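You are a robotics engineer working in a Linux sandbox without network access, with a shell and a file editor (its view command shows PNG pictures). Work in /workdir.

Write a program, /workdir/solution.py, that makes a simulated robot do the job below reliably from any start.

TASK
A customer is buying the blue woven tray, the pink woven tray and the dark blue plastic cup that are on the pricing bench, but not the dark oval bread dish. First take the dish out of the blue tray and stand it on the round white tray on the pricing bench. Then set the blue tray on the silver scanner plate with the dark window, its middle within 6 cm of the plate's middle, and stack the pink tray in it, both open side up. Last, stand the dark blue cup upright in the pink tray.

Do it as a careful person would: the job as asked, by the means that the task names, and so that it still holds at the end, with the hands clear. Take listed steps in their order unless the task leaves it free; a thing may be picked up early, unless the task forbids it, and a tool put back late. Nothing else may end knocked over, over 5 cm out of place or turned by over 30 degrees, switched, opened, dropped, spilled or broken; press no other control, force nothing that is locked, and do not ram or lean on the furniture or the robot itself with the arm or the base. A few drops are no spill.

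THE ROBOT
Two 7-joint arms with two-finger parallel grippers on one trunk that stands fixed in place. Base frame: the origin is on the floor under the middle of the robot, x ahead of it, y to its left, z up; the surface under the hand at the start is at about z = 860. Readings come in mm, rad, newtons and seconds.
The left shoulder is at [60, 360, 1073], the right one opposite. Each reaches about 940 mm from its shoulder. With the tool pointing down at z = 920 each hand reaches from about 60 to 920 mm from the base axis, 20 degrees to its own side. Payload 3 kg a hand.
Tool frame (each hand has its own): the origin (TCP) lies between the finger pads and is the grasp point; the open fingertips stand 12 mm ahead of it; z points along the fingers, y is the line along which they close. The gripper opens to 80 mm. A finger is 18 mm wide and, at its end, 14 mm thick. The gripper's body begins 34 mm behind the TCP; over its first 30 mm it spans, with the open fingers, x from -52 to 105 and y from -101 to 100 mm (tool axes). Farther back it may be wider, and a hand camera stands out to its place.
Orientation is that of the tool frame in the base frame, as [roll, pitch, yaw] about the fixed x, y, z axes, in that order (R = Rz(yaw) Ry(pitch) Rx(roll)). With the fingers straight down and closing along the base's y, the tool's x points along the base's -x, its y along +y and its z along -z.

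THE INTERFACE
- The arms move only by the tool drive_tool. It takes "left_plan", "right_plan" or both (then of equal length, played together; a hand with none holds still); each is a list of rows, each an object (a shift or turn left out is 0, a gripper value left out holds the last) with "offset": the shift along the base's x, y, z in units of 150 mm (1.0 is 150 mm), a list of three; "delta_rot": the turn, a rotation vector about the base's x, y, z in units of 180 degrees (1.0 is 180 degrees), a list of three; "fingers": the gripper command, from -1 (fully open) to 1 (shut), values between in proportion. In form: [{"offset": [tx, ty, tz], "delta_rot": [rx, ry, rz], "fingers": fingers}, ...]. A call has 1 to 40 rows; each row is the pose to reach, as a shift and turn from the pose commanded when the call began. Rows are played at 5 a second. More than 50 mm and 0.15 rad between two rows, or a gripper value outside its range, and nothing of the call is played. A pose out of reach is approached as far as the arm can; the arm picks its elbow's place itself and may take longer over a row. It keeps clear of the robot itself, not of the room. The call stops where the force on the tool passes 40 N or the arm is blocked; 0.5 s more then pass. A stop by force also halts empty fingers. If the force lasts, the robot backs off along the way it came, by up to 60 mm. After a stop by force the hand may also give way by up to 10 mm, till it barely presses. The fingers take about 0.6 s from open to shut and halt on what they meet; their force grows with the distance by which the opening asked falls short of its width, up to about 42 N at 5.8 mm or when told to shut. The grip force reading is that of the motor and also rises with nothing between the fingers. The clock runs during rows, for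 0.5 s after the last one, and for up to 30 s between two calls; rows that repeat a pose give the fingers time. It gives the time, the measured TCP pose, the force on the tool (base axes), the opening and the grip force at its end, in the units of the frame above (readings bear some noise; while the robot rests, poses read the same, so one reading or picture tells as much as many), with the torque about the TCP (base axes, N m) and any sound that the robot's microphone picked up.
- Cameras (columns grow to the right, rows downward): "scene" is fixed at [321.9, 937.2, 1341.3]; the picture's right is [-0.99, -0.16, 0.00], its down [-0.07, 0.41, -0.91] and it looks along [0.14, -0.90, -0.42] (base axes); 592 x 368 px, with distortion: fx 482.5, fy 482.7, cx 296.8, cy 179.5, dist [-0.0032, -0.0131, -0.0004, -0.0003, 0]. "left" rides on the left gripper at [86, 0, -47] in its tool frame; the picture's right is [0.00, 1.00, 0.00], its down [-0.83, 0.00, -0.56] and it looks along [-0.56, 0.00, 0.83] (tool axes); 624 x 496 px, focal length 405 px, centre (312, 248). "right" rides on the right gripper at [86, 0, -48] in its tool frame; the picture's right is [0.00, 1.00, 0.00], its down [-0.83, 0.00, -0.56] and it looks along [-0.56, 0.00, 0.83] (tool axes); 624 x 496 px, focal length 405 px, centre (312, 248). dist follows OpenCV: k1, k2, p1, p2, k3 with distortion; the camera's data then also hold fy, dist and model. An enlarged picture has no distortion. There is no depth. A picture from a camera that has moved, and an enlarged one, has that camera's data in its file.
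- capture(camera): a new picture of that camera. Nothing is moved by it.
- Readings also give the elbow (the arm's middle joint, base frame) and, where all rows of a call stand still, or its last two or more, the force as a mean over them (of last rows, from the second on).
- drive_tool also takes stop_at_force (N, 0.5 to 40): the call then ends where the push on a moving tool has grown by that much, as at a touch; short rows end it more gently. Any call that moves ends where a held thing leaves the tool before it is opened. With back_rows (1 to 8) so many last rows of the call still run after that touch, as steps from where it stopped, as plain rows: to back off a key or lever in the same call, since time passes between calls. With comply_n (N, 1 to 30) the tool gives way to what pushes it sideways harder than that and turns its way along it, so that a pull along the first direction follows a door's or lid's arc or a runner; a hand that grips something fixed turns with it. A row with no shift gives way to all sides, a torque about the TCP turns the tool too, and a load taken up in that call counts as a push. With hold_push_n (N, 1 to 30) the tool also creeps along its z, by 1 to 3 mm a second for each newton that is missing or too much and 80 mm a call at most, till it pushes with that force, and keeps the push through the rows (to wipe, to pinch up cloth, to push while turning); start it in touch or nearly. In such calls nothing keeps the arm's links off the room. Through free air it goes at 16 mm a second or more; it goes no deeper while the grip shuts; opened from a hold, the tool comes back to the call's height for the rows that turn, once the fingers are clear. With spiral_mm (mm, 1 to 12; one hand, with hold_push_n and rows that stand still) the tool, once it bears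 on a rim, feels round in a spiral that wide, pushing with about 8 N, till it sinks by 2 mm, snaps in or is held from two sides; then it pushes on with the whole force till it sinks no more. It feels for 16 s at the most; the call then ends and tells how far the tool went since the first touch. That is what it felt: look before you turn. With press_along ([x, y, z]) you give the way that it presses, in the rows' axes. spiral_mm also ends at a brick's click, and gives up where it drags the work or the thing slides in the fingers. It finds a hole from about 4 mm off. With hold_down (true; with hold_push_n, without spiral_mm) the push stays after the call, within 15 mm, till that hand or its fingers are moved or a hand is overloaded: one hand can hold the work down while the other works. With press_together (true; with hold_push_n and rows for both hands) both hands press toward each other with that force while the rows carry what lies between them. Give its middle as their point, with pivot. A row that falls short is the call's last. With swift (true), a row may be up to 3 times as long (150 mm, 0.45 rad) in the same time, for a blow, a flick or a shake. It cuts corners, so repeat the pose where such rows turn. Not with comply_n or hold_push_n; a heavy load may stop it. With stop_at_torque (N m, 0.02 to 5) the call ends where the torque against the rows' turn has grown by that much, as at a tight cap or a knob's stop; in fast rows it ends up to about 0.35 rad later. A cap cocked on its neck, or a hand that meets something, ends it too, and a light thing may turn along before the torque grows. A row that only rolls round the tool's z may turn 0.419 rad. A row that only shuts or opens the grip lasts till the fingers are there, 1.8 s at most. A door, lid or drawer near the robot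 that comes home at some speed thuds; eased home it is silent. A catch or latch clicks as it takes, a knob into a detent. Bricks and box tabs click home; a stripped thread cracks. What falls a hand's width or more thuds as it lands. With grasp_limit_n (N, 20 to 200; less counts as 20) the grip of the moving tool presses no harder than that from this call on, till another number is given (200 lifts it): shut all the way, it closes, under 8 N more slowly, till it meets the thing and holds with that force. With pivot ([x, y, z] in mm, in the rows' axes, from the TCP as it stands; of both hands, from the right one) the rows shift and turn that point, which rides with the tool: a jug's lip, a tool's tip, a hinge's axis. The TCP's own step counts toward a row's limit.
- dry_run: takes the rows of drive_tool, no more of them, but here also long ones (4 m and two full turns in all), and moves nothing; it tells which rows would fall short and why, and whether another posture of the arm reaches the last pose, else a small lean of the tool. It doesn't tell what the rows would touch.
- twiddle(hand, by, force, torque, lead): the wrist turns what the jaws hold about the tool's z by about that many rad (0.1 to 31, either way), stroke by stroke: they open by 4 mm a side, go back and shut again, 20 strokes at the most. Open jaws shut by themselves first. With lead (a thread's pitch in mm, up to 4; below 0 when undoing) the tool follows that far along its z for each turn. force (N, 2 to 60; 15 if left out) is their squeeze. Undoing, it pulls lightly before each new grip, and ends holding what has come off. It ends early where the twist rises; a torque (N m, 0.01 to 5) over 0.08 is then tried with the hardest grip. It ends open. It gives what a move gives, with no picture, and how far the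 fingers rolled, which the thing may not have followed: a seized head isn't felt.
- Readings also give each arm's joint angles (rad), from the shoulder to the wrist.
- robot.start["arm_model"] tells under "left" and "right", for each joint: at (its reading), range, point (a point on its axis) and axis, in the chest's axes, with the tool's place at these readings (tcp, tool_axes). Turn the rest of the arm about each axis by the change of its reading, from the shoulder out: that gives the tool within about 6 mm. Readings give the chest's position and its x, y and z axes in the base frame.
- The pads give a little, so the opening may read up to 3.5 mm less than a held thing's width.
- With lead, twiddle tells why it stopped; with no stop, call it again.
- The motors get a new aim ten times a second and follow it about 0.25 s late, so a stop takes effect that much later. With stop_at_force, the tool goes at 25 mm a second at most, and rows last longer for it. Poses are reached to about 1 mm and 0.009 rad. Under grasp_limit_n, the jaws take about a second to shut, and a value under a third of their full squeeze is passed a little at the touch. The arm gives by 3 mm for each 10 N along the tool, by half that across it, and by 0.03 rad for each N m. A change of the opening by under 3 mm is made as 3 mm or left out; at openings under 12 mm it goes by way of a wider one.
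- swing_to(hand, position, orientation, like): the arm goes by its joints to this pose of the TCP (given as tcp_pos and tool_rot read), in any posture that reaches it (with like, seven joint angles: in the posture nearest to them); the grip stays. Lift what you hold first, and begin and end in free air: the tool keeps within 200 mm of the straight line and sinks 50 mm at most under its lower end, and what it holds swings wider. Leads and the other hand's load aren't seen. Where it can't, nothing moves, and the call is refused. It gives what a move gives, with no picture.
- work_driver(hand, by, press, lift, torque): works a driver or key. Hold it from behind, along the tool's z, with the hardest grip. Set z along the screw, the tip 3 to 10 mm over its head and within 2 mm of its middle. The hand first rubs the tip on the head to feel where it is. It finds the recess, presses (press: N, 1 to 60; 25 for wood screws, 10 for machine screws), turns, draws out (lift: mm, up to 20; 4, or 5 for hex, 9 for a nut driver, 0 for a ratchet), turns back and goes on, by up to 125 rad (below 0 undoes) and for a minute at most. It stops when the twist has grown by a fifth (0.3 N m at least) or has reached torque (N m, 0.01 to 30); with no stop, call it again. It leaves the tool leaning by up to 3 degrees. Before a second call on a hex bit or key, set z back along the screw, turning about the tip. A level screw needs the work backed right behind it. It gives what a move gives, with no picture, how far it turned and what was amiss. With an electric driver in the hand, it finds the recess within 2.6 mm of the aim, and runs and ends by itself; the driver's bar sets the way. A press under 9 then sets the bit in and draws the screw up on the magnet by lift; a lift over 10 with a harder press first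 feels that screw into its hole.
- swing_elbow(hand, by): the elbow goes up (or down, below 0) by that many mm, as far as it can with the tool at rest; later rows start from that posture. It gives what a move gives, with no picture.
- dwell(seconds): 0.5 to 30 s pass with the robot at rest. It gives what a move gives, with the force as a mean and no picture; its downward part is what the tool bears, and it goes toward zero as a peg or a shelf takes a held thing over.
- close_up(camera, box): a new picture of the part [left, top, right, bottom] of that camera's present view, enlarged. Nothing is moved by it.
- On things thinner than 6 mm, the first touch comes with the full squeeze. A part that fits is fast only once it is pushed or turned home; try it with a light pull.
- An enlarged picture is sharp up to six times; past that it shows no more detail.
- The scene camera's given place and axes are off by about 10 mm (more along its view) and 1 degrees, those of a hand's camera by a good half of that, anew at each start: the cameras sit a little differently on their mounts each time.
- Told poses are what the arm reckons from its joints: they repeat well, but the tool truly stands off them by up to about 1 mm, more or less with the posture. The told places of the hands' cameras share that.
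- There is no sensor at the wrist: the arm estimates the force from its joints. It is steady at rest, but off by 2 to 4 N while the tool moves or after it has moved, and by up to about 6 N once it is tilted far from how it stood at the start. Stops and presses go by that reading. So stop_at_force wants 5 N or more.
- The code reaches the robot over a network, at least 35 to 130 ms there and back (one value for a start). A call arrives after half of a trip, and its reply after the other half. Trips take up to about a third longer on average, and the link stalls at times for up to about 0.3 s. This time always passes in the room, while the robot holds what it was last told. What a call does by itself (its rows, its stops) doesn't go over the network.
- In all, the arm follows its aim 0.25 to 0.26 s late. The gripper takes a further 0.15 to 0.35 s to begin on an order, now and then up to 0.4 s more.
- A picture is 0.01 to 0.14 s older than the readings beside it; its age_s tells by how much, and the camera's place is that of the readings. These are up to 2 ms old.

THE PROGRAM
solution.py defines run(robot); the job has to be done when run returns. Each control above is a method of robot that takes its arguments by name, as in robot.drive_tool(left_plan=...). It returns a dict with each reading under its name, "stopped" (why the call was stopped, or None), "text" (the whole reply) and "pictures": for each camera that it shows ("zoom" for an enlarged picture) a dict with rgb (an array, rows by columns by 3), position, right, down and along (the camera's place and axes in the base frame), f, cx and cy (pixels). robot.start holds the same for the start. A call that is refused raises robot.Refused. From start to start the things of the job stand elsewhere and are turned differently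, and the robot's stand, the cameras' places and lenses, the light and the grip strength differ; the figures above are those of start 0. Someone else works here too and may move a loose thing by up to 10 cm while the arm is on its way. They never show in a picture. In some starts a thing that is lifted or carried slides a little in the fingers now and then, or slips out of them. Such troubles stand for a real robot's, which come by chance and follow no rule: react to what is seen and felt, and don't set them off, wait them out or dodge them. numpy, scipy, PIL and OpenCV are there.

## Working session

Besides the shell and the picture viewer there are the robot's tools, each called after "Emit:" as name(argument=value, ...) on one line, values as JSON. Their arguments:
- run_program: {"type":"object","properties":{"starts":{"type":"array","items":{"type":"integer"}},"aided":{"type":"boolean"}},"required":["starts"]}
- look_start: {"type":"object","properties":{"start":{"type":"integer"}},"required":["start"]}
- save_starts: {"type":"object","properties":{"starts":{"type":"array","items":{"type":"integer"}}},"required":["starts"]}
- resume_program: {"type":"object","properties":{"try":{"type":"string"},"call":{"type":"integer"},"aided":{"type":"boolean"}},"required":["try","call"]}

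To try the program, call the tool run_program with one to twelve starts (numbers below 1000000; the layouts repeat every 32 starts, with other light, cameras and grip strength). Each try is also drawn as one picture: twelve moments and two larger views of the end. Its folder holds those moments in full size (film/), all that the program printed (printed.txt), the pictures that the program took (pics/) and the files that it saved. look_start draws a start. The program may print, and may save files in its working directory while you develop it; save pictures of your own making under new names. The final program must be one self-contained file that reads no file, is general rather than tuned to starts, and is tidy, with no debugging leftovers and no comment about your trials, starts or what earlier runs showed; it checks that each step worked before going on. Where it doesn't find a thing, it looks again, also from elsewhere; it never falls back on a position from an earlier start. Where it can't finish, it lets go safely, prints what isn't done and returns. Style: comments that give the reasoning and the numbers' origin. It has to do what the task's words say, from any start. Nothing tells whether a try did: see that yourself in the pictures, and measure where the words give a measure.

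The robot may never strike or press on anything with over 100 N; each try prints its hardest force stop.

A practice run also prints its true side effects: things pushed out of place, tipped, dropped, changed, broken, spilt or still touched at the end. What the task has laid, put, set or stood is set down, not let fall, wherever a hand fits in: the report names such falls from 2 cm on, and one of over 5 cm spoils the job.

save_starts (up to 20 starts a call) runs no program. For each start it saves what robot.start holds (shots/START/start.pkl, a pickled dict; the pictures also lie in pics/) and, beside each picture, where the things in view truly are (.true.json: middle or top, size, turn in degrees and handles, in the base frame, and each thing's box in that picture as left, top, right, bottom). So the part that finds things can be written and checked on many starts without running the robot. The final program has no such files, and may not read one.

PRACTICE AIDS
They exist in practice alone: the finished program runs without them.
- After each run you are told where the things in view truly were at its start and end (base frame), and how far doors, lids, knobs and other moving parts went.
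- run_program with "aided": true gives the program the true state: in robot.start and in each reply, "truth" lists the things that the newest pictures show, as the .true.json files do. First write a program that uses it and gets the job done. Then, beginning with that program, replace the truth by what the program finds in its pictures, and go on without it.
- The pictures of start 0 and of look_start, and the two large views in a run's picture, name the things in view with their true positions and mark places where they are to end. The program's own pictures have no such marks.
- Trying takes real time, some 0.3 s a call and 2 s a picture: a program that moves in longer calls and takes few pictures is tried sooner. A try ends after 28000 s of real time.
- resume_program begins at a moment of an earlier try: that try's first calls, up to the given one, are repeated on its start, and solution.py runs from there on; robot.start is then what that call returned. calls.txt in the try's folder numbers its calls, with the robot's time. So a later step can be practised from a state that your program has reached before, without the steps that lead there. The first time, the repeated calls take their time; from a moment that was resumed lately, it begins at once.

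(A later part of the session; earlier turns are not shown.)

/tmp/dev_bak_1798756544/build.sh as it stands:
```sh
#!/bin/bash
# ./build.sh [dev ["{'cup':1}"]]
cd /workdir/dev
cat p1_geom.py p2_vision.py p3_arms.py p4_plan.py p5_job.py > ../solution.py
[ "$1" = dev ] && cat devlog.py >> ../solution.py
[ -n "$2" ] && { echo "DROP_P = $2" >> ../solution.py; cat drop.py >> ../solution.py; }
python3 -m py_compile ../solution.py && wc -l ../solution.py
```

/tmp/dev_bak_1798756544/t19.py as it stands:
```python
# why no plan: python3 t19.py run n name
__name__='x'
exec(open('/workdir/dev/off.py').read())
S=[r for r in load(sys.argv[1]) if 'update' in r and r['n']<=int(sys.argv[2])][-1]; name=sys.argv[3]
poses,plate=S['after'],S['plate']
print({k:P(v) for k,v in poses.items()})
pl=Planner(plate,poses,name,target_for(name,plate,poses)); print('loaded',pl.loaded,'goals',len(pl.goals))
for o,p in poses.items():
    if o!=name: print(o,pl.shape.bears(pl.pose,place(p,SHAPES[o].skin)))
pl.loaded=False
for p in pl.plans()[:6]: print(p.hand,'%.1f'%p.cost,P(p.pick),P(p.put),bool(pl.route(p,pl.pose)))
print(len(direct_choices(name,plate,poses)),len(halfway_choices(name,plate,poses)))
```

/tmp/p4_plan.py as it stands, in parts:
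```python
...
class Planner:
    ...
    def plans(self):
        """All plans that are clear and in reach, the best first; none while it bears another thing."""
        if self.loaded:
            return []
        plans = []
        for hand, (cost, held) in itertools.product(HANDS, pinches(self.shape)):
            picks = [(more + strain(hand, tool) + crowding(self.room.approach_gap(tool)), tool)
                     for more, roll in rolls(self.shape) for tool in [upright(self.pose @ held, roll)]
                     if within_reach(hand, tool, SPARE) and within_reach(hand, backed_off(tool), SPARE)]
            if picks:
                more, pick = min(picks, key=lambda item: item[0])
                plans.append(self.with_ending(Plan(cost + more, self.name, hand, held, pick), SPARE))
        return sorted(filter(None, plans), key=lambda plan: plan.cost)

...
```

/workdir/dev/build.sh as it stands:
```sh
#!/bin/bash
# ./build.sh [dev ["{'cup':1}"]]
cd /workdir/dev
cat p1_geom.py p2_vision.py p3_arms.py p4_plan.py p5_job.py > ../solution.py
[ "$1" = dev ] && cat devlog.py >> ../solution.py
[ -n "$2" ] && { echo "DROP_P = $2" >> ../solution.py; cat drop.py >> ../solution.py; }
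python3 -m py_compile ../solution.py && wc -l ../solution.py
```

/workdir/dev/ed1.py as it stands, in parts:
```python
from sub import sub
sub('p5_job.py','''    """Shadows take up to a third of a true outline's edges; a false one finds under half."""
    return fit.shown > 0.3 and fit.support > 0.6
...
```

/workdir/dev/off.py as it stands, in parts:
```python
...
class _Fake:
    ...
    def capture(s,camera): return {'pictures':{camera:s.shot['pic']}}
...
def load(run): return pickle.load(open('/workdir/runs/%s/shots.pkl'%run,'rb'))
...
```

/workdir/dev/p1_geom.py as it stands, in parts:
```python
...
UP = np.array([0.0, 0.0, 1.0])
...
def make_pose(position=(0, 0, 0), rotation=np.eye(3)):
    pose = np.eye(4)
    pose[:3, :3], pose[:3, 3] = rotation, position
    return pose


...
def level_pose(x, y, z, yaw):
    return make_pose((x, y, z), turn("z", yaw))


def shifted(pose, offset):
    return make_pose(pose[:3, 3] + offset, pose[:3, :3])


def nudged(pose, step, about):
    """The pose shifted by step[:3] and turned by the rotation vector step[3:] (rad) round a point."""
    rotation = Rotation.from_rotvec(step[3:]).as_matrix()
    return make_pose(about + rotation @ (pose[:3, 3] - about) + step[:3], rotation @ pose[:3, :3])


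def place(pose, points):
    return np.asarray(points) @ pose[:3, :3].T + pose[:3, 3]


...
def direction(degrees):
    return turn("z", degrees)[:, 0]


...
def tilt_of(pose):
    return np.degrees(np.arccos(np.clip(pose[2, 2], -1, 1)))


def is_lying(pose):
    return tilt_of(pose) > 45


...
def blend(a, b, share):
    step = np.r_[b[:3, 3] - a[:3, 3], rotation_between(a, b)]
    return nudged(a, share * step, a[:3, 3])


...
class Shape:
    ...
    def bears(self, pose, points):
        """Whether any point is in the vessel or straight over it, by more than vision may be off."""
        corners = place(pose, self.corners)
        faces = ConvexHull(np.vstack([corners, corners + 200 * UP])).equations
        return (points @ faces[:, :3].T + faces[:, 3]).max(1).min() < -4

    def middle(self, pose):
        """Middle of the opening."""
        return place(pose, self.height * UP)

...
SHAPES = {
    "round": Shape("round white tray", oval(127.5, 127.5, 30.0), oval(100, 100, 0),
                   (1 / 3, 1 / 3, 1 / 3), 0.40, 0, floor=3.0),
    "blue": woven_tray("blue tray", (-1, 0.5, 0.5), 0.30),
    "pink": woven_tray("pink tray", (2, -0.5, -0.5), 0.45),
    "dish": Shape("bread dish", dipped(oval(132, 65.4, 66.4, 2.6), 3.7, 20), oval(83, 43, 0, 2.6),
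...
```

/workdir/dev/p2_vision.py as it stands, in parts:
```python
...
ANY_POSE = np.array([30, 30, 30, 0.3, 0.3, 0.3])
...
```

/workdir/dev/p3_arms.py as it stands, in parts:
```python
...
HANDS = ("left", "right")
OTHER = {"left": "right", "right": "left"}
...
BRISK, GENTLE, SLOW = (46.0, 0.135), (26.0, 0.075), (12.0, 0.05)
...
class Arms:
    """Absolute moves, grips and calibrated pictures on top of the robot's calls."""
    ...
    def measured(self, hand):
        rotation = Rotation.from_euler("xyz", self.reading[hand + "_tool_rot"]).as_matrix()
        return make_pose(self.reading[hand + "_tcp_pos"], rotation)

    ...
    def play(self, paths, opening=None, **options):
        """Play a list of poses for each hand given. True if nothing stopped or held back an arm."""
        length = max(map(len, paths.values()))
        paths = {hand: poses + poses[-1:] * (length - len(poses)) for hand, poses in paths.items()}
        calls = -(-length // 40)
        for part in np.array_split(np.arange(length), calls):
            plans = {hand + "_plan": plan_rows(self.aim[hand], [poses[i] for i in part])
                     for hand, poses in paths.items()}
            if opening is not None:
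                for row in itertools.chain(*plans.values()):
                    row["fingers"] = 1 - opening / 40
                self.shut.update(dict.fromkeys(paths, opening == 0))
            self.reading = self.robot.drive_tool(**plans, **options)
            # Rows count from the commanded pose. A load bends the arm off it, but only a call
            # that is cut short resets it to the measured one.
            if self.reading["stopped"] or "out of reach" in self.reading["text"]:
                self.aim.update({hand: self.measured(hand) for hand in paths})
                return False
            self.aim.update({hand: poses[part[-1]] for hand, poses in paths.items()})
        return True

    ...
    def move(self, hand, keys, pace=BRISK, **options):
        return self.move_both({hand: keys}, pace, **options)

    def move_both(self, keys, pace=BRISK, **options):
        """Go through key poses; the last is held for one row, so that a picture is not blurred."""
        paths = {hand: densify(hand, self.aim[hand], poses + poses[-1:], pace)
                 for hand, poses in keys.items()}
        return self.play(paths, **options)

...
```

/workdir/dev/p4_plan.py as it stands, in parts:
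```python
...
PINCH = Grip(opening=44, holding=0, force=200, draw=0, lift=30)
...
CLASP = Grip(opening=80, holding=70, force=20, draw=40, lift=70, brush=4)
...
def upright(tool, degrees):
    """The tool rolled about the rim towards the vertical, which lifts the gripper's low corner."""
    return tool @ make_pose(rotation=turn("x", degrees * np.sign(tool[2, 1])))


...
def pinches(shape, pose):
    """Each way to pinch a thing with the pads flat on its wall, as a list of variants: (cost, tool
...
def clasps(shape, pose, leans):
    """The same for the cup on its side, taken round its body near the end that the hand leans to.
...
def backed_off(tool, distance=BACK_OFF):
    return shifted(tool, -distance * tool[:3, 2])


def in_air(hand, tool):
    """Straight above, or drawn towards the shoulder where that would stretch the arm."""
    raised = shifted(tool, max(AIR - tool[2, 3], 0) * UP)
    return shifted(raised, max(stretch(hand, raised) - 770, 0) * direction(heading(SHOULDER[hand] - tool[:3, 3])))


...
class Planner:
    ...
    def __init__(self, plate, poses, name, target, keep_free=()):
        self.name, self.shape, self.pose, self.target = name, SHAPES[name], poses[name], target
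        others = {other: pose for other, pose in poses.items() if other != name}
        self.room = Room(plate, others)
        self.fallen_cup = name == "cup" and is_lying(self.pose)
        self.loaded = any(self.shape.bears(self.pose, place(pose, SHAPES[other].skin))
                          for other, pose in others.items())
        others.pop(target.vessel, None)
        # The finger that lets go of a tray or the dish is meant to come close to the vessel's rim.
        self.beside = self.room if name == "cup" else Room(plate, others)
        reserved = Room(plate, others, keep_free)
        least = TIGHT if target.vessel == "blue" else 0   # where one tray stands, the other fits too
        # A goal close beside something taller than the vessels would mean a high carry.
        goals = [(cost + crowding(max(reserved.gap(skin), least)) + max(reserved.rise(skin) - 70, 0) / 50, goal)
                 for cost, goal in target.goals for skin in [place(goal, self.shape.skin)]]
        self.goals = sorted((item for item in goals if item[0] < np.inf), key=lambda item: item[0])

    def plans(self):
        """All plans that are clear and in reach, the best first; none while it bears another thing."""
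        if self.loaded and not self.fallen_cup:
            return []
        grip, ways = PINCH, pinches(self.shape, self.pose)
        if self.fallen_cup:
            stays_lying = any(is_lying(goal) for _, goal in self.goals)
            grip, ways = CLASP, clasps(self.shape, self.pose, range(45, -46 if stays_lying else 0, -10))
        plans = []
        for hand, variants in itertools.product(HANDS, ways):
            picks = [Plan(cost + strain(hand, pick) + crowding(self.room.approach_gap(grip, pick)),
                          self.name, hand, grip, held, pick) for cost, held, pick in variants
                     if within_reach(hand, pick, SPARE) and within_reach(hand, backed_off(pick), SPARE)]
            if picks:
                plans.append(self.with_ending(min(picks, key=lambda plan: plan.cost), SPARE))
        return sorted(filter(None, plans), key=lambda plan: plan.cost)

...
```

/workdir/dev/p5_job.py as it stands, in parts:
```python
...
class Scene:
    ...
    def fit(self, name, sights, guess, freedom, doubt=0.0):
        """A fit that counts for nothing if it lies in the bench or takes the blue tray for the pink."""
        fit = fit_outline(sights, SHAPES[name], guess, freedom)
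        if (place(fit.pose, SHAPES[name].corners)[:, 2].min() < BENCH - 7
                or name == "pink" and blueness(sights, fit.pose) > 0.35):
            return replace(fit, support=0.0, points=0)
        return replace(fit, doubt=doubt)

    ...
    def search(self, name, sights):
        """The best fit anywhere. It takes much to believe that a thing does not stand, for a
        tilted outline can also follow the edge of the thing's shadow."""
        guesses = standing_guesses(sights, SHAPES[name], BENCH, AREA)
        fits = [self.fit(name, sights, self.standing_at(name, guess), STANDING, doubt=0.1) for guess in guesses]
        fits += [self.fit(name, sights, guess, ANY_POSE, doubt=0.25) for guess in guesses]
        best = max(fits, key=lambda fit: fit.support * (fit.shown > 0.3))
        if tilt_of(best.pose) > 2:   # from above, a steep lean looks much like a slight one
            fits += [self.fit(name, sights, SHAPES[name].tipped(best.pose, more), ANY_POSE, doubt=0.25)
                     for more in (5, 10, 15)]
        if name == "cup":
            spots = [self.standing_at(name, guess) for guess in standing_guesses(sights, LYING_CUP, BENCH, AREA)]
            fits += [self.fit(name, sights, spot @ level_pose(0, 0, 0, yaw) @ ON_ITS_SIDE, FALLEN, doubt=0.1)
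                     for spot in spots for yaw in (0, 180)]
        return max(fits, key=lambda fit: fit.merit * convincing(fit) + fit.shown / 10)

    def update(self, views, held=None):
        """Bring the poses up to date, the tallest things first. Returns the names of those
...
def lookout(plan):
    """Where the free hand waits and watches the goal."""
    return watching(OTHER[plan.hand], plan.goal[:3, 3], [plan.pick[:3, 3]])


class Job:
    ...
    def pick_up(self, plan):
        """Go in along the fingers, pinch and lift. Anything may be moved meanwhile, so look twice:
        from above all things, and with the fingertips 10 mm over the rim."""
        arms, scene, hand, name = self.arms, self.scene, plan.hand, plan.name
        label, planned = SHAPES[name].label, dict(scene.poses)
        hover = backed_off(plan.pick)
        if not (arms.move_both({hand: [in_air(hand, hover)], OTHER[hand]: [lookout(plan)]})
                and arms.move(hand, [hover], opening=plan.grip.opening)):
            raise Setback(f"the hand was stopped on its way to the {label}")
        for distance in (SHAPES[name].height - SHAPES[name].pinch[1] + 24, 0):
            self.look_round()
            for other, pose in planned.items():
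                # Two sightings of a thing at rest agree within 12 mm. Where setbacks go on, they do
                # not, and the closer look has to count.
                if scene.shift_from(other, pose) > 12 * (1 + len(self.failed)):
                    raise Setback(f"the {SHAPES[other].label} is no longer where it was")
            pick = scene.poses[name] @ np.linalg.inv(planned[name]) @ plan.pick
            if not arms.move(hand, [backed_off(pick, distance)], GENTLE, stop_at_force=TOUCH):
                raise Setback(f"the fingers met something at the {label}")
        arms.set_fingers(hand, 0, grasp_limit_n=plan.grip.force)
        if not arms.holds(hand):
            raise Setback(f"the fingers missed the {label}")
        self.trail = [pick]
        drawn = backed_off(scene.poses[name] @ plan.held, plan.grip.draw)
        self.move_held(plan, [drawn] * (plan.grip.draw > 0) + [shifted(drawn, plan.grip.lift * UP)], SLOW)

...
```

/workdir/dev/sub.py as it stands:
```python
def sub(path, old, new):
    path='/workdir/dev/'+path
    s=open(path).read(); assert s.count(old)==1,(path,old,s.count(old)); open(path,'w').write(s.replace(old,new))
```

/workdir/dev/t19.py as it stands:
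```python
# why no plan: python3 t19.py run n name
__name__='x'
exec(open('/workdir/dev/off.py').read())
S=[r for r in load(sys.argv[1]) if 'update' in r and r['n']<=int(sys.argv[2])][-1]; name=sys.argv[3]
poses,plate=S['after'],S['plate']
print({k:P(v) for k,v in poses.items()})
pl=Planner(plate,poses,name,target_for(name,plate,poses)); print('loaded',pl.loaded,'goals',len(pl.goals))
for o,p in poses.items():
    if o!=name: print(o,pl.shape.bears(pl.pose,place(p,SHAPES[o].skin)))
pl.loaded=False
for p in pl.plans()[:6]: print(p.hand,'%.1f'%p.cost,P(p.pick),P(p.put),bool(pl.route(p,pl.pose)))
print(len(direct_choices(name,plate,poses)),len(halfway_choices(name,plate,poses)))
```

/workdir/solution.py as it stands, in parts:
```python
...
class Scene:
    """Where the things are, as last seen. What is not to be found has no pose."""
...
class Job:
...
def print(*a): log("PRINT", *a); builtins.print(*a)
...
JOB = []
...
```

```bash
cd /workdir/runs; for s in 121 123 124; do echo == $s; grep -B5 -A4 "stopped in\|out of reach\|short" 025_start$s/out.txt | grep -v "^    true $" | sed 's/round.*| cup/cup/' | cut -c1-250 | head -50; done
```

```text
== 121
  #178 t255.0 l n2 [536.1, 386.4, 939.9] F [1.8, 0.3, -0.3] op 80.1 0.1 
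 see#180 cup 537,312,889 y178 t85 [1.00 1.00]
  #181 t258.4 l n3 [536.3, 354.2, 902.1] F [2.2, -1.0, -0.9] op 80.1 0.1 
  #182 t260.2 l n3 [536.3, 354.3, 902.1] F [2.4, -1.1, -1.0] op 72.8 17.3 
  #183 t262.0 l n11 [536.8, 380.4, 948.8] F [0.7, -1.6, -1.9] op 56.1 0.1 stopped in row 6 (left hand): the held thing left the tool; the commanded pose is now the measured one
  #184 t263.2 l n3 [537.3, 378.5, 941.6] F [0.4, -3.4, 22.4] op 26.4 6.8 
  #185 t264.4 l n5 [538.7, 376.2, 944.2] F [1.4, -2.2, 5.8] op 11.2 1.1 stopped in row 2 (left hand): the force on the tool passed its limit at 48 N (the readings are from after the 
  #186 t267.0 l n3 [539.1, 377.0, 944.3] F [2.1, -1.4, -1.4] op 80.1 0.0 
  #187 t268.5 l n4 [537.5, 423.1, 996.0] F [1.3, -0.1, -0.3] op 80.1 0.1 
  #188 t269.9 l n4 [537.2, 422.4, 1118.8] F [1.9, -2.0, -0.6] op 80.1 0.0 
PRINT Setback: the dark blue cup was held up on its way.
== 123
 see#75 round 433,-140,860 y0 t0 [0.73 1.00] | pink 668,284,860 y72 t0 [0.36 1.00] | dish 411,-141,863 y90 t0 [1.00 0.97]
    true tray 740,-165,984 y-83 t0
  #76 swing right [-0.494, -0.017, 0.803, 2.354, -0.253, 0.346, 1.979] None
  #77 t100.7 r n4 [613.8, -179.5, 985.4] F [-0.7, 1.0, -2.4] op 1.8 27.2 
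 final goal (739.6 -165.3 862.0 y-82.9 t0.0) put (614.0 -179.7 908.5 y97.1 t159.0)
  #78 t104.5 r n10 [614.9, -180.0, 915.3] F [2.4, 0.5, -1.2] op 1.8 26.7 stopped in row 10 (right hand): the force on the tool passed its limit at 40 N (the readings are from after th
  #79 t106.1 r n3 [613.9, -179.3, 913.9] F [-0.8, 0.4, -1.6] op 43.9 0.1 
  #80 t107.4 r n4 [582.6, -183.5, 975.7] F [-0.2, 1.9, 1.3] op 43.9 0.0 
  #81 t109.0 r n5 [582.1, -184.1, 1118.6] F [1.8, 2.6, 0.6] op 43.9 0.0 
  #85 swing right [-0.003, -0.321, 0.082, 2.103, 0.028, 1.363, 0.068] None
== 124
  #45 t57.0 r n4 [470.7, -113.2, 981.5] F [-2.0, -0.7, -2.6] op 44.2 0.1 
  #46 t58.6 r n5 [470.6, -112.9, 1120.4] F [-0.6, 0.1, -2.7] op 44.2 0.0 
 see#49 cup 300,191,860 y0 t0 [0.94 0.95]
    true dish 378,-113,863 y90 t0
PLAN pink left c0.6 pick (601.0 333.7 908.5 y-176.6 t154.0) goal (608.5 285.9 860.0 y3.4 t0.0) put (601.0 413.7 906.5 y-176.6 t154.0) ASIDE
  #51 t72.8 l n9 [598.7, 363.0, 1120.0] F [-0.6, 2.4, 0.6] op 80.1 0.0  right hand out of reach, approached as far as the arm can: row 8 (row 8: the arm is stretched; short by 6.0 mm and 0.017 rad)
  #51 t72.8 r n9 [501.4, 21.6, 1369.8] F [-1.7, -0.9, -2.3] op 80.1 0.0  right hand out of reach, approached as far as the arm can: row 8 (row 8: the arm is stretched; short by 6.0 mm and 0.017 rad)
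  #52 t75.2 l n3 [599.2, 363.9, 1120.2] F [-0.6, 2.3, 0.1] op 43.9 0.1 
PRINT Setback: the hand was stopped on its way to the pink tray.
 see#57 cup 301,191,860 y0 t0 [0.94 0.96]
--
  #96 t145.4 r n6 [523.1, -241.3, 993.7] F [-0.9, -2.6, -1.7] op 4.9 31.2 
 grip blue d [  3.5  -3.6 -22.2] [16.3 -0.2 -0.9] centre [ 539.7 -357.5  918.3] y6.4 t16.3 sup 0.91
 see#98 round 390,-114,860 y-0 t0 [0.78 1.00] | pink 609,287,860 y3 t0 [0.42 1.00] | dish 376,-114,863 y90 t0 [1.00 0.79]
    true tray 540,-362,850 y7 t18
  #99 t148.5 r n8 [549.8, -279.3, 938.0] F [-1.6, -1.3, -2.1] op 4.9 30.6 
  #100 t150.5 r n4 [550.3, -275.9, 923.0] F [-1.3, -1.8, 4.9] op 5.2 31.6 stopped in row 4 (right hand): the force on the tool changed by as much as was asked; the commanded pose now l
  #101 t152.5 r n3 [550.3, -275.9, 923.0] F [-0.9, -1.6, -0.6] op 43.9 0.0 
  #102 t153.9 r n4 [549.6, -245.2, 984.2] F [-1.3, -2.3, -1.3] op 43.9 0.0 
  #103 t155.3 r n4 [549.3, -244.8, 1118.7] F [-1.9, -2.4, -2.4] op 43.9 0.0 
PRINT Setback: the blue tray has slid down and hangs from its lip.
--
    true tray 710,-102,932 y-83 t0
  #134 swing right [-1.508, -0.22, 1.979, 2.4, 0.117, 0.204, 1.861] None
  #135 t202.2 r n5 [584.1, -112.6, 924.1] F [0.1, -2.0, -3.8] op 1.8 30.7 
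 final goal (709.5 -99.1 862.0 y-83.1 t0.0) put (584.0 -112.1 908.5 y97.1 t159.0)
  #136 t203.8 r n5 [584.2, -112.5, 909.0] F [-1.9, -0.6, 3.0] op 2.6 30.6 
  #137 t205.9 r n3 [583.9, -112.6, 909.2] F [-1.0, -1.0, -1.7] op 43.9 0.0  right hand out of reach, approached as far as the arm can: row 1 (row 1: the arm can't take that pose from this posture; short by 0.0 mm and 0.052 rad
  #138 t207.3 r n4 [552.5, -116.7, 968.7] F [0.6, -0.4, -2.7] op 43.9 0.1 
  #139 t208.9 r n5 [551.9, -117.1, 1117.7] F [-1.9, -1.0, -1.5] op 43.9 0.0 
 see#142 cup 300,191,860 y0 t0 [0.94 0.95]
    true tray 710,-100,862 y-83 t0
--
  #196 t291.4 r n4 [295.3, 157.4, 962.0] F [-1.8, 0.0, -2.3] op 4.7 31.1 
 grip cup d [ 0.2 -0.7  0.1] [ 0.1 -0.5  0.1] centre [300.8 189.6 937.8] y0.2 t0.4 sup 0.97
 see#198 round 390,-114,860 y-0 t0 [0.47 0.81] | pink 710,-98,867 y97 t0 [1.00 1.00] | dish 376,-114,863 y89 t0 [0.75 0.83]
    true cup 302,189,890 y82 t0
  #199 t293.6 r n5 [343.5, 124.5, 975.1] F [-1.2, -0.3, -1.5] op 4.7 30.9 
  #200 t295.4 r n5 [407.4, 80.0, 975.7] F [-1.9, -1.5, -1.4] op 0.0 24.3 stopped in row 5 (right hand): the held thing left the tool; the commanded pose is now the measured one
  #201 t297.2 r n3 [407.3, 80.0, 975.7] F [-2.0, -1.6, -1.4] op 43.9 0.1 
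  #202 t298.7 r n4 [407.4, 72.9, 1044.8] F [-0.5, -0.3, -2.4] op 43.9 0.0 
  #203 t299.9 r n3 [406.7, 73.2, 1119.9] F [-0.9, -0.3, -2.4] op 43.9 0.0 
PRINT Setback: the dark blue cup slipped out of the fingers.
```

```bash
cd /workdir/runs; grep -B22 "#78 " 025_start123/out.txt | grep -v "^    true $" | cut -c1-200; for s in 120 122 125 127 128 129 131; do echo == $s; sed -n '/FORCED/,$p' 025_start$s/out.txt | grep "PLAN\| op [567][0-9]\.[0-9] [12]\|grip cup\|PRINT" | sed 's/.*t[0-9.]* [lr] n.* op/op/' | cut -c1-130 | tr '\n' ';'; echo; done
```

```text
  #59 t77.2 r n3 [549.3, -587.6, 908.5] F [0.0, 0.1, -0.3] op 1.8 27.2 
  #60 t78.6 r n4 [549.2, -587.6, 937.7] F [0.5, -1.7, -1.4] op 1.8 27.2 
 grip blue d [0.5 0.4 0.2] [-1.1 -0.7 -0.1] centre [ 549.  -460.4  917. ] y0.2 t1.5 sup 0.94
 see#62 round 434,-140,860 y0 t0 [0.73 1.00] | pink 668,284,860 y72 t0 [0.36 1.00] | dish 411,-141,863 y90 t0 [1.00 0.93]
    true tray 549,-461,883 y0 t1
  #63 t82.2 r n7 [537.7, -555.3, 1024.7] F [0.3, -0.2, -0.3] op 1.8 27.0 
  #64 t83.8 r n5 [524.5, -509.7, 1049.2] F [-0.4, 0.5, -1.6] op 1.8 26.6 
  #65 t85.6 r n5 [516.1, -462.6, 1049.1] F [-0.1, 1.4, -2.4] op 1.8 27.2 
  #66 t87.2 r n5 [513.0, -415.6, 1043.4] F [-0.9, 0.8, -2.8] op 1.8 26.9 
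  #67 t88.7 r n5 [516.6, -368.1, 1043.4] F [-1.5, -0.1, -2.3] op 1.8 27.4 
  #68 t90.3 r n5 [528.1, -322.3, 1043.4] F [-0.6, 0.0, -3.4] op 1.8 26.9 
  #69 t91.9 r n5 [547.2, -277.4, 1043.8] F [0.3, 1.3, -1.2] op 1.8 26.5 
  #70 t93.4 r n5 [573.1, -234.2, 1042.6] F [-1.1, 1.3, -4.0] op 1.8 27.1 
  #71 t95.1 r n5 [604.5, -191.4, 1036.8] F [-0.9, 3.1, -3.8] op 1.8 27.2 
  #72 swing right [-0.469, -0.068, 0.771, 2.395, -0.099, 0.332, 1.805] None
  #73 t96.9 r n2 [613.2, -180.7, 1033.9] F [-0.1, 2.1, -1.0] op 1.8 27.3 
 grip blue d [0.6 1.1 0.6] [-0.3  0.6  0.1] centre [ 738.6 -166.3 1015.3] y-82.9 t0.5 sup 0.96
 see#75 round 433,-140,860 y0 t0 [0.73 1.00] | pink 668,284,860 y72 t0 [0.36 1.00] | dish 411,-141,863 y90 t0 [1.00 0.97]
    true tray 740,-165,984 y-83 t0
  #76 swing right [-0.494, -0.017, 0.803, 2.354, -0.253, 0.346, 1.979] None
  #77 t100.7 r n4 [613.8, -179.5, 985.4] F [-0.7, 1.0, -2.4] op 1.8 27.2 
 final goal (739.6 -165.3 862.0 y-82.9 t0.0) put (614.0 -179.7 908.5 y97.1 t159.0)
  #78 t104.5 r n10 [614.9, -180.0, 915.3] F [2.4, 0.5, -1.2] op 1.8 26.7 stopped in row 10 (right hand): the force on the tool passed its limit at 40 N (the readings are from after th
== 120
PRINT FORCED DROP cup 15 24 (673.9 36.4 971.6 y4.3 t0.0);PRINT Setback: the dark blue cup slipped out of the fingers.;PLAN cup right c4.1 pick (749.0 -196.6 914.9 y109.9 t166.9) goal (579.5 -409.6 887.5 y-0.0 t84.5) put (579.4 -497.1 901.7 y90.1 t1;op 72.7 18.5 ;op 72.7 18.5 ; grip cup d [-0.9 -0.5 -0.5] [0.6 1.3 0.3] centre [ 739.4 -167.8 1012.3] y19.6 t86.7 sup 1.00;op 72.7 19.0 ;op 72.7 18.8 ;op 72.7 18.5 ;op 72.7 17.9 ;op 72.7 17.8 ; grip cup d [-1.  -0.1 -0. ] [ 0.5 -0.5  0.3] centre [ 579.2 -457.7  910.6] y0.2 t85.1 sup 1.00;op 72.7 18.8 ;op 72.7 18.5 ;PLAN cup right c1.4 pick (578.6 -501.1 901.6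 y89.7 t140.5) goal (804.2 -98.9 871.0 y37.0 t0.0) put (800.8 -94.4 961.2 y127.0 t135.;op 72.5 19.6 ;op 72.5 19.1 ; grip cup d [ 0.6 -0.6 -0.3] [ 0.3 -0.2  0.1] centre [ 579.3 -485.2  994.5] y0.1 t85.5 sup 1.00;op 72.5 19.1 ;op 72.5 19.4 ;op 72.5 18.8 ;op 72.5 18.7 ;op 72.5 19.2 ;op 72.5 18.8 ; grip cup d [ 1.4 -0.1  0.3] [-0.1 -0.4  0.1] centre [803.7 -99.2 964.1] y37.2 t0.3 sup 1.00;op 72.5 19.0 ;op 72.2 18.3 ;PRINT All done.;
== 122
PRINT FORCED DROP cup 22 31 (640.2 112.1 971.6 y-0.2 t0.0);PRINT Setback: the dark blue cup slipped out of the fingers.;PLAN cup right c6.0 pick (782.3 -57.2 914.9 y167.8 t146.0) goal (745.1 -33.9 871.0 y119.9 t0.0) put (742.2 -40.5 958.9 y-113.8 t11;op 71.8 22.2 ;op 71.8 21.6 ; grip cup d [-0.2 -0.1  0.9] [ 0.5  0.5 -0.4] centre [ 754.9  -60.5 1008.4] y63.4 t86.1 sup 1.00;op 71.8 21.9 ;op 71.8 21.8 ;op 71.8 21.5 ;PRINT All done.;
== 125
PRINT FORCED DROP cup 25 33 (579.1 -41.2 971.6 y-11.3 t0.0);PRINT Setback: the dark blue cup slipped out of the fingers.;PLAN cup right c1.4 pick (599.3 -78.0 945.0 y-170.1 t174.5) goal (673.4 -164.3 871.0 y-14.9 t0.0) put (676.3 -131.1 943.0 y175.1 t; grip cup d [ 0.2 -1.1  0.1] [ 0.2 -1.   0.1] centre [ 603.6 -109.2  950.9] y-0.2 t1.1 sup 1.00; grip cup d [-0.1 -0.4  0. ] [-0.6  0.1 -0. ] centre [ 672.8 -164.5  964.2] y-15.2 t0.5 sup 1.00;PRINT All done.;
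== 127
PRINT FORCED DROP cup 24 30 (707.5 -29.8 971.6 y5.5 t0.0);PRINT Setback: the dark blue cup slipped out of the fingers.;PLAN cup right c4.8 pick (790.7 -25.2 910.0 y-1.2 t170.7) goal (580.9 -410.2 887.5 y-9.3 t84.5) put (579.3 -433.6 895.6 y-90.9 t16;op 61.9 17.4 ;op 61.9 16.9 ; grip cup d [ 0.1 -0.7 -0.9] [ 0.1 -0.5  0.9] centre [ 809.2  -23.8 1013.1] y81.5 t85.6 sup 1.00;op 61.9 17.1 ;op 61.9 17.4 ;op 61.9 17.3 ;op 61.9 17.1 ;op 61.9 17.1 ;op 61.9 16.9 ;op 61.9 17.1 ; grip cup d [ 0.1  0.  -0.9] [-0.2 -0.7  0.2] centre [ 581.3 -460.4  913.9] y-10.2 t83.9 sup 1.00;op 61.9 17.5 ;op 61.9 17.4 ;PLAN cup right c1.4 pick (584.9 -502.5 901.8 y89.9 t140.5) goal (803.1 -98.3 871.0 y-22.9 t0.0) put (799.7 -93.8 961.2 y127.1 t135;op 72.8 18.9 ;op 72.8 19.0 ; grip cup d [-0.2 -0.7 -0.5] [ 0.4 -0.3 -0.1] centre [ 585.5 -485.4  994.5] y-6.8 t85.8 sup 1.00;op 72.8 18.9 ;op 72.8 19.3 ;op 72.8 18.9 ;op 72.8 19.2 ;op 72.8 19.0 ;op 72.8 19.1 ; grip cup d [ 1.  -0.   0.3] [ 0.  -0.4 -0. ] centre [803.7 -98.7 963.7] y-23.0 t0.4 sup 0.96;op 72.8 19.7 ;op 72.8 18.8 ;PRINT All done.;
== 128
PRINT FORCED DROP cup 21 26 (627.5 5.3 971.6 y35.9 t0.0);PRINT Setback: the dark blue cup slipped out of the fingers.;PLAN cup right c1.4 pick (679.9 -6.4 945.0 y-130.1 t174.5) goal (680.1 -79.5 871.0 y14.9 t0.0) put (710.2 -93.7 943.0 y-115.1 t174;PRINT Setback: the dark blue cup is no longer where it was.;PLAN cup right c1.4 pick (705.4 -16.0 945.0 y129.9 t174.5) goal (680.1 -79.5 871.0 y14.9 t0.0) put (699.3 -52.3 943.0 y144.9 t174.; grip cup d [ 0.2 -1.3  0.1] [-0.9 -0.2  0. ] centre [680.4 -36.7 948.2] y0.0 t1.0 sup 1.00; grip cup d [-0.2 -0.6  0. ] [-0.4  0.1 -0. ] centre [680.5 -80.6 961.3] y14.9 t0.4 sup 0.98;PRINT All done.;
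== 129
PRINT FORCED DROP cup 23 29 (606.6 -88.6 971.6 y5.6 t0.0);PRINT Setback: the dark blue cup slipped out of the fingers.;PLAN cup left c2.5 pick (685.3 -90.0 913.1 y8.5 t151.2) goal (480.0 260.0 887.5 y3.2 t84.5) put (481.0 170.0 900.7 y84.8 t149.6) A;PRINT Setback: the dark blue cup is no longer where it was.;PLAN cup right c3.7 pick (754.5 -80.9 914.1 y-177.6 t177.1) goal (480.5 -460.0 887.5 y176.9 t84.5) put (479.5 -546.0 901.7 y90.7 t;op 72.5 18.8 ;op 72.5 18.9 ; grip cup d [-0.3  0.7  1.4] [-0.3 -0.6  1.9] centre [ 719.7  -84.8 1014. ] y-86.7 t88.7 sup 1.00;op 72.5 18.8 ;op 72.5 18.6 ;op 72.5 18.3 ;op 72.5 18.2 ;op 72.5 18.6 ;op 72.5 18.2 ;op 72.5 18.6 ; grip cup d [-1.6 -0.5  0.1] [0.3 0.4 0.4] centre [ 481.2 -508.2  908. ] y177.2 t84.3 sup 1.00;op 72.5 18.9 ;op 72.5 18.6 ;PLAN cup right c1.4 pick (483.2 -552.4 901.9 y90.0 t140.4) goal (703.5 -149.4 871.0 y-172.9 t0.0) put (700.1 -144.9 961.2 y127.1 t;op 72.9 19.0 ;op 72.9 18.5 ; grip cup d [-1.9 -0.2  0. ] [ 0.4 -1.4  1.2] centre [ 483.6 -534.6  992.9] y179.4 t86.9 sup 1.00;op 72.9 19.1 ;op 72.9 19.2 ;op 72.9 18.6 ;op 72.9 18.5 ;op 72.9 19.4 ;op 72.9 18.7 ; grip cup d [0.9 0.1 1. ] [-0.2  0.3  0.2] centre [ 704.3 -150.1  960.9] y-172.9 t0.3 sup 0.98;op 72.9 19.2 ;op 72.9 18.8 ;PRINT All done.;
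== 131
PRINT FORCED DROP cup 19 25 (653.4 -20.6 971.6 y0.2 t0.0);PRINT Setback: the dark blue cup slipped out of the fingers.;PLAN cup left c3.8 pick (742.2 -29.7 909.8 y-9.1 t170.3) goal (580.3 210.5 887.5 y176.9 t84.5) put (579.8 233.9 895.7 y90.3 t169.0;op 61.9 17.7 ;op 61.9 18.0 ; grip cup d [ 0.1  0.6 -1. ] [-0.5  0.4  0.5] centre [ 760.3  -29.5 1012.8] y82.2 t85.9 sup 0.93;op 61.9 17.4 ;op 61.9 17.9 ;op 61.9 17.7 ;op 61.9 17.8 ;op 61.9 17.8 ; grip cup d [ 0.1 -0.2 -0.7] [ 0.1 -0.1 -0.3] centre [581.1 260.1 913.3] y176.4 t84.2 sup 0.98;op 61.9 18.1 ;op 61.9 17.3 ;PLAN cup left c2.1 pick (586.1 302.6 901.6 y-90.0 t140.4) goal (745.3 -98.1 871.0 y0.3 t0.0) put (742.4 -93.3 961.2 y120.3 t135.0);op 72.6 18.1 ;op 72.6 17.1 ; grip cup d [ 0.7 -0.1 -0.5] [ 0.4 -0.5 -0.2] centre [585.8 287.9 993.4] y176.3 t85.1 sup 1.00;op 72.6 17.1 ;op 72.6 17.2 ;op 72.6 16.7 ;op 72.6 17.4 ;op 72.6 17.4 ;op 72.6 16.9 ;op 72.6 17.6 ; grip cup d [-0.1  0.4 -0.2] [ 0.1  0.3 -0.1] centre [744.3 -99.9 962.6] y0.3 t0.2 sup 1.00;op 72.6 17.2 ;op 72.6 17.3 ;PRINT All done.;
```

```bash
cd /workdir/dev; sed -n '76,80p' ../runs/025_start123/calls.txt | cut -c1-400; cat p1_geom.py p2_vision.py p3_arms.py p4_plan.py > ../solution.py; cat >> ../solution.py <<'EOF'

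def run(robot):
    np.set_printoptions(precision=2, suppress=True, linewidth=200)
    a = Arms(robot); h = "right"; a.shut[h] = True
    goal = level_pose(739.6, -165.3, 862, -82.9)
    level = make_pose((614.0, -179.7, 910.5), a.aim[h][:3, :3])
    put = shifted(upright(level, 5.5), -2 * UP)
    low = shifted(level, 9.3 * UP)
    print(a.aim[h], tilt_of(put))
    a.move(h, [shifted(low, 10 * UP)], SLOW, stop_at_force=25)
    for p in [shifted(low, 5 * UP), low] + [blend(low, put, s) for s in np.linspace(0, 1, 7)[1:]]:
        ok = a.move(h, [p], SLOW, stop_at_force=25); r = a.reading
        print(p[:3, 3], r[h + "_tcp_pos"], "%.1f" % tilt_of(a.measured(h)), r[h + "_contact_force"], r[h + "_torque"], r[h + "_opening"], r[h + "_joint angles"], r["stopped"])
        if not ok: break
    robot.capture(camera="left"); robot.capture(camera="scene")
EOF
```

```text
76 99.1 s swing_elbow
77 100.7 s drive_tool
78 104.5 s drive_tool
79 106.1 s drive_tool
80 107.4 s drive_tool
```

Emit:
resume_program(try="025_start123", call=77, aided=true)

```text
start 123: the program ran to its end; ended at 112 s after 11 calls; force stops 0; side effects: single tray is still touched; picture: runs/026_start123/film.png
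truly, at the start (base frame, mm): bread dish middle [550.0, -460.0, 898.0], turned 0.0 degrees; round tray middle [435.0, -138.0, 876.0], turned -77.0 degrees; woven tray middle [550.0, -460.0, 891.0], turned -90.0 degrees; scanner plate top [710.0, -150.0, 862.0], turned -90.0 degrees; woven tray middle [670.0, 285.0, 891.0], turned 162.0 degrees; plastic cup middle [295.0, 319.0, 910.0], turned 20.0 degrees; new tray top [670.0, 285.0, 864.0], turned 162.0 degrees; barcode scanner trigger middle [956.0, 25.0, 985.0], turned to -0.0 degrees (shut 0.0, open 12.0); lid middle [1005.0, 200.0, 1027.0], turned -80.0 degrees; barcode scanner middle [990.0, 25.0, 956.0], turned -90.0 degrees
truly, at the end (base frame, mm): bread dish middle [413.0, -138.0, 897.0], turned 90.0 degrees; round tray middle [435.0, -138.0, 876.0], turned -77.0 degrees; woven tray middle [744.0, -164.0, 894.0], turned -173.0 degrees; scanner plate top [710.0, -150.0, 862.0], turned -90.0 degrees; woven tray middle [670.0, 285.0, 891.0], turned 162.0 degrees; plastic cup middle [295.0, 319.0, 910.0], turned 20.0 degrees; new tray top [670.0, 285.0, 864.0], turned 162.0 degrees; clear key middle [975.0, -185.0, 900.0], slid to -0.0 (shut 0.0, open 3.0); price checker switch middle [975.0, -130.0, 900.0], turned to 12.0 degrees (shut -12.0, open 12.0); print key middle [863.0, -478.0, 949.0], slid to -0.0 (shut 0.0, open 3.0); ticket printer middle [915.0, -440.0, 902.0], turned -90.0 degrees; label roll middle [990.0, -305.0, 890.0], turned -90.0 degrees; barcode scanner trigger middle [956.0, 25.0, 985.0], turned to -0.0 degrees (shut 0.0, open 12.0); barcode scanner middle [990.0, 25.0, 956.0], turned -90.0 degrees; printer lid middle [966.0, -440.0, 958.0], turned to -0.0 degrees (shut 0.0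, open 95.0)
truly, parts that move: barcode scanner trigger turns from 0 (shut) to 12 (open) degrees: -0 at the start, -0 to -0 on the way, -0 at the end; price checker switch turns from -12 (shut) to 12 (open) degrees: 12 at the start, 12 to 12 on the way, 12 at the end; print key slides from 0 (shut) to 3 (open) mm: -0 at the start, -0 to -0 on the way, -0 at the end; printer lid turns from 0 (shut) to 95 (open) degrees: -0 at the start, -0 to -0 on the way, -0 at the end; clear key slides from 0 (shut) to 3 (open) mm: -0 at the start, -0 to -0 on the way, -0 at the end
[[  -0.13    0.88    0.45  613.8 ]
 [   0.99    0.12    0.05 -179.4 ]
 [  -0.      0.46   -0.89  985.4 ]
 [   0.      0.      0.      1.  ]] 158.30604359460773
[ 614.  -179.7  924.8] [613.8, -179.1, 924.7] 152.8 [0.3, 0.5, -3.0] [-0.2, 0.37, 0.07] 1.8 [0.56, 0.229, -0.278, 2.391, -0.34, 0.068, 2.08] None
[ 614.  -179.7  919.8] [613.7, -179.2, 919.8] 152.8 [0.5, 0.5, -3.0] [-0.2, 0.44, -0.13] 1.8 [0.602, 0.243, -0.314, 2.395, -0.295, 0.052, 2.047] None
[ 614.   -179.7   917.92] [613.5, -179.9, 918.2] 153.6 [0.3, 1.4, -3.4] [-0.28, 0.42, -0.09] 1.8 [0.578, 0.243, -0.288, 2.389, -0.274, 0.068, 2.026] None
[ 614.   -179.7   916.03] [613.5, -179.3, 916.1] 154.3 [0.3, 1.3, -1.9] [-0.28, 0.34, -0.04] 1.8 [0.609, 0.248, -0.305, 2.388, -0.197, 0.079, 1.963] None
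[ 614.   -179.7   914.15] [614.0, -179.8, 914.8] 154.6 [-0.4, 2.2, 0.4] [-0.29, -0.01, 0.0] 1.8 [0.599, 0.251, -0.297, 2.384, -0.19, 0.082, 1.955] None
[ 614.   -179.7   912.27] [614.5, -179.5, 914.8] 155.2 [1.1, 1.8, 2.8] [0.0, -0.3, 0.06] 2.2 [0.639, 0.255, -0.325, 2.379, -0.108, 0.098, 1.892] None
[ 614.   -179.7   910.38] [614.4, -179.6, 914.8] 155.7 [0.6, 1.8, 6.7] [-0.04, -0.38, -0.04] 2.2 [0.635, 0.255, -0.321, 2.375, -0.103, 0.11, 1.887] None
[ 614.  -179.7  908.5] [614.4, -179.5, 914.8] 156.6 [-1.8, 2.1, 9.7] [0.03, -0.36, 0.1] 2.5 [0.623, 0.253, -0.305, 2.367, -0.091, 0.134, 1.874] None
```

```bash
cd /workdir/dev; python t19.py 025_start130 999 cup; grep "see#\|true" ../runs/025_start130/out.txt | tail -12 | sed 's/round.*| cup/cup/' | cut -c1-200; cat t20.py; python t20.py cup 025_start130:148
```

```text
{'dish': '(383.9 -96.2 863.0 y89.6 t0.0)', 'pink': '(723.8 -113.5 867.0 y-74.8 t0.0)', 'blue': '(724.9 -114.0 862.0 y-74.8 t0.0)', 'round': '(400.0 -98.2 860.0 y-0.0 t0.0)', 'cup': '(632.7 -9.3 875.8 y-0.0 t38.0)'}
loaded True goals 300
dish False
pink True
blue True
round False
right 1.9 (619.4 6.0 954.4 y-117.9 t152.3) (751.1 -132.5 943.0 y-124.8 t174.5) True
right 2.0 (612.6 -3.4 954.2 y-133.7 t152.2) (743.0 -140.7 943.0 y-144.8 t174.5) True
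right 2.0 (623.3 16.7 952.1 y-101.5 t150.8) (756.0 -122.0 943.0 y-104.8 t174.5) True
right 2.1 (593.9 -14.0 946.9 y-169.3 t147.7) (737.9 -143.7 943.0 y-154.8 t174.5) True
right 2.1 (612.6 -3.4 954.2 y46.3 t152.2) (726.8 -146.7 943.0 y5.2 t174.5) True
right 2.1 (603.8 -10.3 951.6 y29.6 t150.5) (732.5 -145.7 943.0 y15.2 t174.5) True
0 0
    true cup 307,237,889 y131 t0
 see#148 cup LOST
    true cup 605,2,862 y141 t49
 see#151 cup 608,10,875 y-0 t37 [1.00 0.76]
    true 
 see#151 cup 608,9,876 y0 t38 [1.00 0.74]
 see#154 cup 608,9,876 y0 t38 [1.00 0.75]
    true 
 see#157 cup 608,8,876 y-0 t38 [1.00 0.77]
    true 
 see#160 cup 608,8,876 y-0 t38 [1.00 0.77]
    true 
# search for one thing in the first update at or after n: python3 t20.py name run:n ...
__name__='x'
exec(open('/workdir/dev/ov.py').read())
name=sys.argv[1]; ims=[]
for a in sys.argv[2:]:
    run,n=a.split(':'); r,vs=[x for x in records(run) if x[0]['n']>=int(n) and 'update' in x[0]][0]
    sc=Scene(r['plate']); sc.poses=dict(r['before']); t=time.time(); d=sc.update(vs); print(r['n'],d,'%.1fs'%(time.time()-t))
    f=sc.search(name,sc.sights(name,vs)); print(P(f.pose),place(f.pose,UP*50),f.shown,f.support,f.doubt)
    print([(t['centre'],t['tilt']) for v in vs for t in v.shot['truth'] or [] if t['name']=='plastic cup'])
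    sc.poses[name]=f.pose; row=[]
    for v in vs[:2]:
        im=cv2.copyMakeBorder(overlay(v,sc.poses,r['plate']),250,250,250,250,0); c=np.clip(v.project(place(f.pose,UP*50))*2,0,(1200,950)).astype(int)
        row.append(im[c[1]+60:c[1]+440,c[0]+60:c[0]+440])
    ims.append(np.hstack(row))
cv2.imwrite('/workdir/view/a.png',np.hstack(ims))
148 {'cup'} 0.6s
(585.5 22.1 860.0 y0.0 t0.0) [585.52  22.05 910.  ] 1.0 0.34375 0.1
[([605.0, 2.0, 924.0], 49), ([605.0, 2.0, 924.0], 49)]
```

View /workdir/view/a.png

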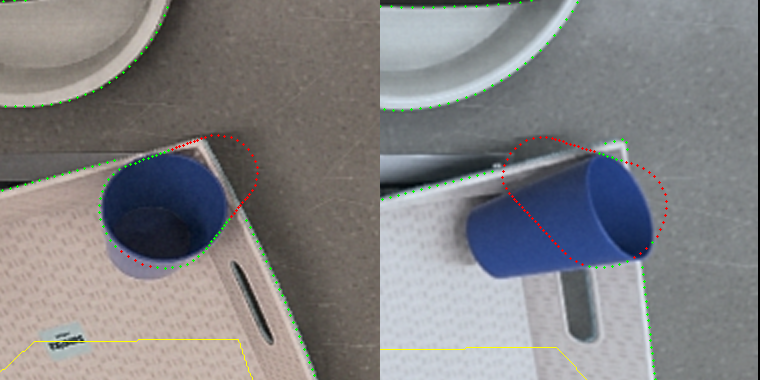

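```bash
cd /workdir/dev; cat > ed2.py <<'EOF'
from sub import sub
sub('p4_plan.py', '''        self.fallen_cup = name == "cup" and is_lying(self.pose)
        self.loaded = any(self.shape.bears(self.pose, place(pose, SHAPES[other].skin))
                          for other, pose in others.items())
''', '''        self.loaded = name != "cup" and any(self.shape.bears(self.pose, place(pose, SHAPES[other].skin))
                                            for other, pose in others.items())
''')
sub('p4_plan.py', '''        if self.loaded and not self.fallen_cup:
            return []
        grip, ways = PINCH, pinches(self.shape, self.pose)
        if self.fallen_cup:
            stays_lying = any(is_lying(goal) for _, goal in self.goals)
            grip, ways = CLASP, clasps(self.shape, self.pose, range(45, -46 if stays_lying else 0, -10))
        plans = []
        for hand, variants in itertools.product(HANDS, ways):
''', '''        if self.loaded:
            return []
        ways = [(PINCH, variants) for variants in pinches(self.shape, self.pose)]
        if self.name == "cup" and is_lying(self.pose):
            leans = range(45, -46 if any(is_lying(goal) for _, goal in self.goals) else 0, -10)
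            ways += [(CLASP, variants) for variants in clasps(self.shape, self.pose, leans)]
        plans = []
        for hand, (grip, variants) in itertools.product(HANDS, ways):
''')
sub('p5_job.py', '''        if name == "cup":
            spots =''', '''        if name == "cup":   # it may lie on its side, or lean in a tray's corner
            tips = [np.r_[0, 0, 0, np.radians(45) * direction(yaw)] for yaw in range(0, 360, 45)]
            fits += [self.fit(name, sights, nudged(guess, tip, SHAPES[name].middle(guess)), ANY_POSE, doubt=0.2)
                     for guess in guesses for tip in tips]
            spots =''')
sub('p5_job.py', '''        hover = backed_off(plan.pick)
        if not (arms.move_both({hand: [in_air(hand, hover)], OTHER[hand]: [lookout(plan)]})
                and arms.move(hand, [hover], opening=plan.grip.opening)):
''', '''        approach = [in_air(hand, backed_off(plan.pick)), backed_off(plan.pick)]
        arms.move_both({hand: approach[:1], OTHER[hand]: [lookout(plan)]})   # the lookout may fall a little short
        if arms.reading["stopped"] or not arms.move(hand, approach, opening=plan.grip.opening):
''')
sub('p3_arms.py', '''            self.reading = self.robot.drive_tool(**plans, **options)
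''', '''            self.reading = self.robot.drive_tool(**plans, **options)
            if "left the tool" in self.reading["text"]:   # the fingers may not have closed up yet
                self.shut.update(dict.fromkeys(paths, False))
''')
EOF
python ed2.py; python t20.py cup 025_start130:148 025_start130:151 025_start121:145 025_start126:146 024_start221:145 025_start123:150 025_start120:49
```

```text
148 set() 0.8s
(631.9 -24.2 892.4 y14.2 t48.6) [605.59   2.52 925.41] 1.0 1.0 0.2
[([605.0, 2.0, 924.0], 49), ([605.0, 2.0, 924.0], 49)]
151 set() 1.4s
(631.9 -24.0 892.3 y9.8 t48.7) [605.49   2.69 925.28] 1.0 1.0 0.2
[([605.0, 2.0, 924.0], 49), ([605.0, 2.0, 924.0], 49), ([605.0, 2.0, 924.0], 49), ([605.0, 2.0, 924.0], 49)]
145 set() 0.7s
(648.7 27.8 902.3 y-4.6 t86.0) [698.44  24.09 905.81] 0.6375 1.0 0.1
[([699.0, 24.0, 904.0], 85), ([699.0, 24.0, 904.0], 85)]
146 set() 0.7s
(708.3 -100.0 899.7 y-8.9 t83.9) [ 758.03 -100.93  904.97] 0.6 0.9888888888888889 0.1
[([757.0, -101.0, 904.0], 85), ([757.0, -101.0, 904.0], 85)]
145 set() 0.7s
(700.2 -15.1 897.9 y-73.3 t86.3) [720.7  -60.56 901.16] 0.4625 1.0 0.1
[([719.0, -59.0, 904.0], 86), ([719.0, -59.0, 904.0], 86)]
150 set() 0.7s
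(675.9 -79.3 871.0 y-0.0 t0.0) [675.87 -79.33 921.  ] 0.8625 1.0 0.1
[([676.0, -80.0, 921.0], 0), ([676.0, -80.0, 921.0], 0)]
53 set() 0.3s
(952.6 -721.3 860.0 y0.0 t0.0) [ 952.56 -721.33  910.  ] 1.0 0.1875 0.1
[([401.0, 103.0, 910.0], 0), ([401.0, 103.0, 910.0], 0)]
```

```bash
cd /workdir/dev; cat > resume.py <<'EOF'
# python3 resume.py run n : dev build that takes over the state known before call n
import sys,pickle,os
os.system('./build.sh dev')
S=[r for r in pickle.load(open('/workdir/runs/%s/shots.pkl'%sys.argv[1],'rb')) if 'update' in r and r['n']<=int(sys.argv[2])][-1]
L=lambda a:'np.array(%r)'%a.tolist()
open('/workdir/solution.py','a').write('''
def _cal(self):
    self.arms.mount = {%s}
    return %s
Job.calibrate_cameras = _cal
_si = Scene.__init__
def _sinit(self, plate):
    _si(self, plate); self.poses = {%s}; JOB[0].to_redo.add("cup")
Scene.__init__ = _sinit
'''%(', '.join('%r: %s'%(k,L(v)) for k,v in S['mount'].items()),L(S['plate']),', '.join('%r: %s'%(k,L(v)) for k,v in S['after'].items())))
EOF
python resume.py 025_start130 145
```

```text
1525 ../solution.py
```

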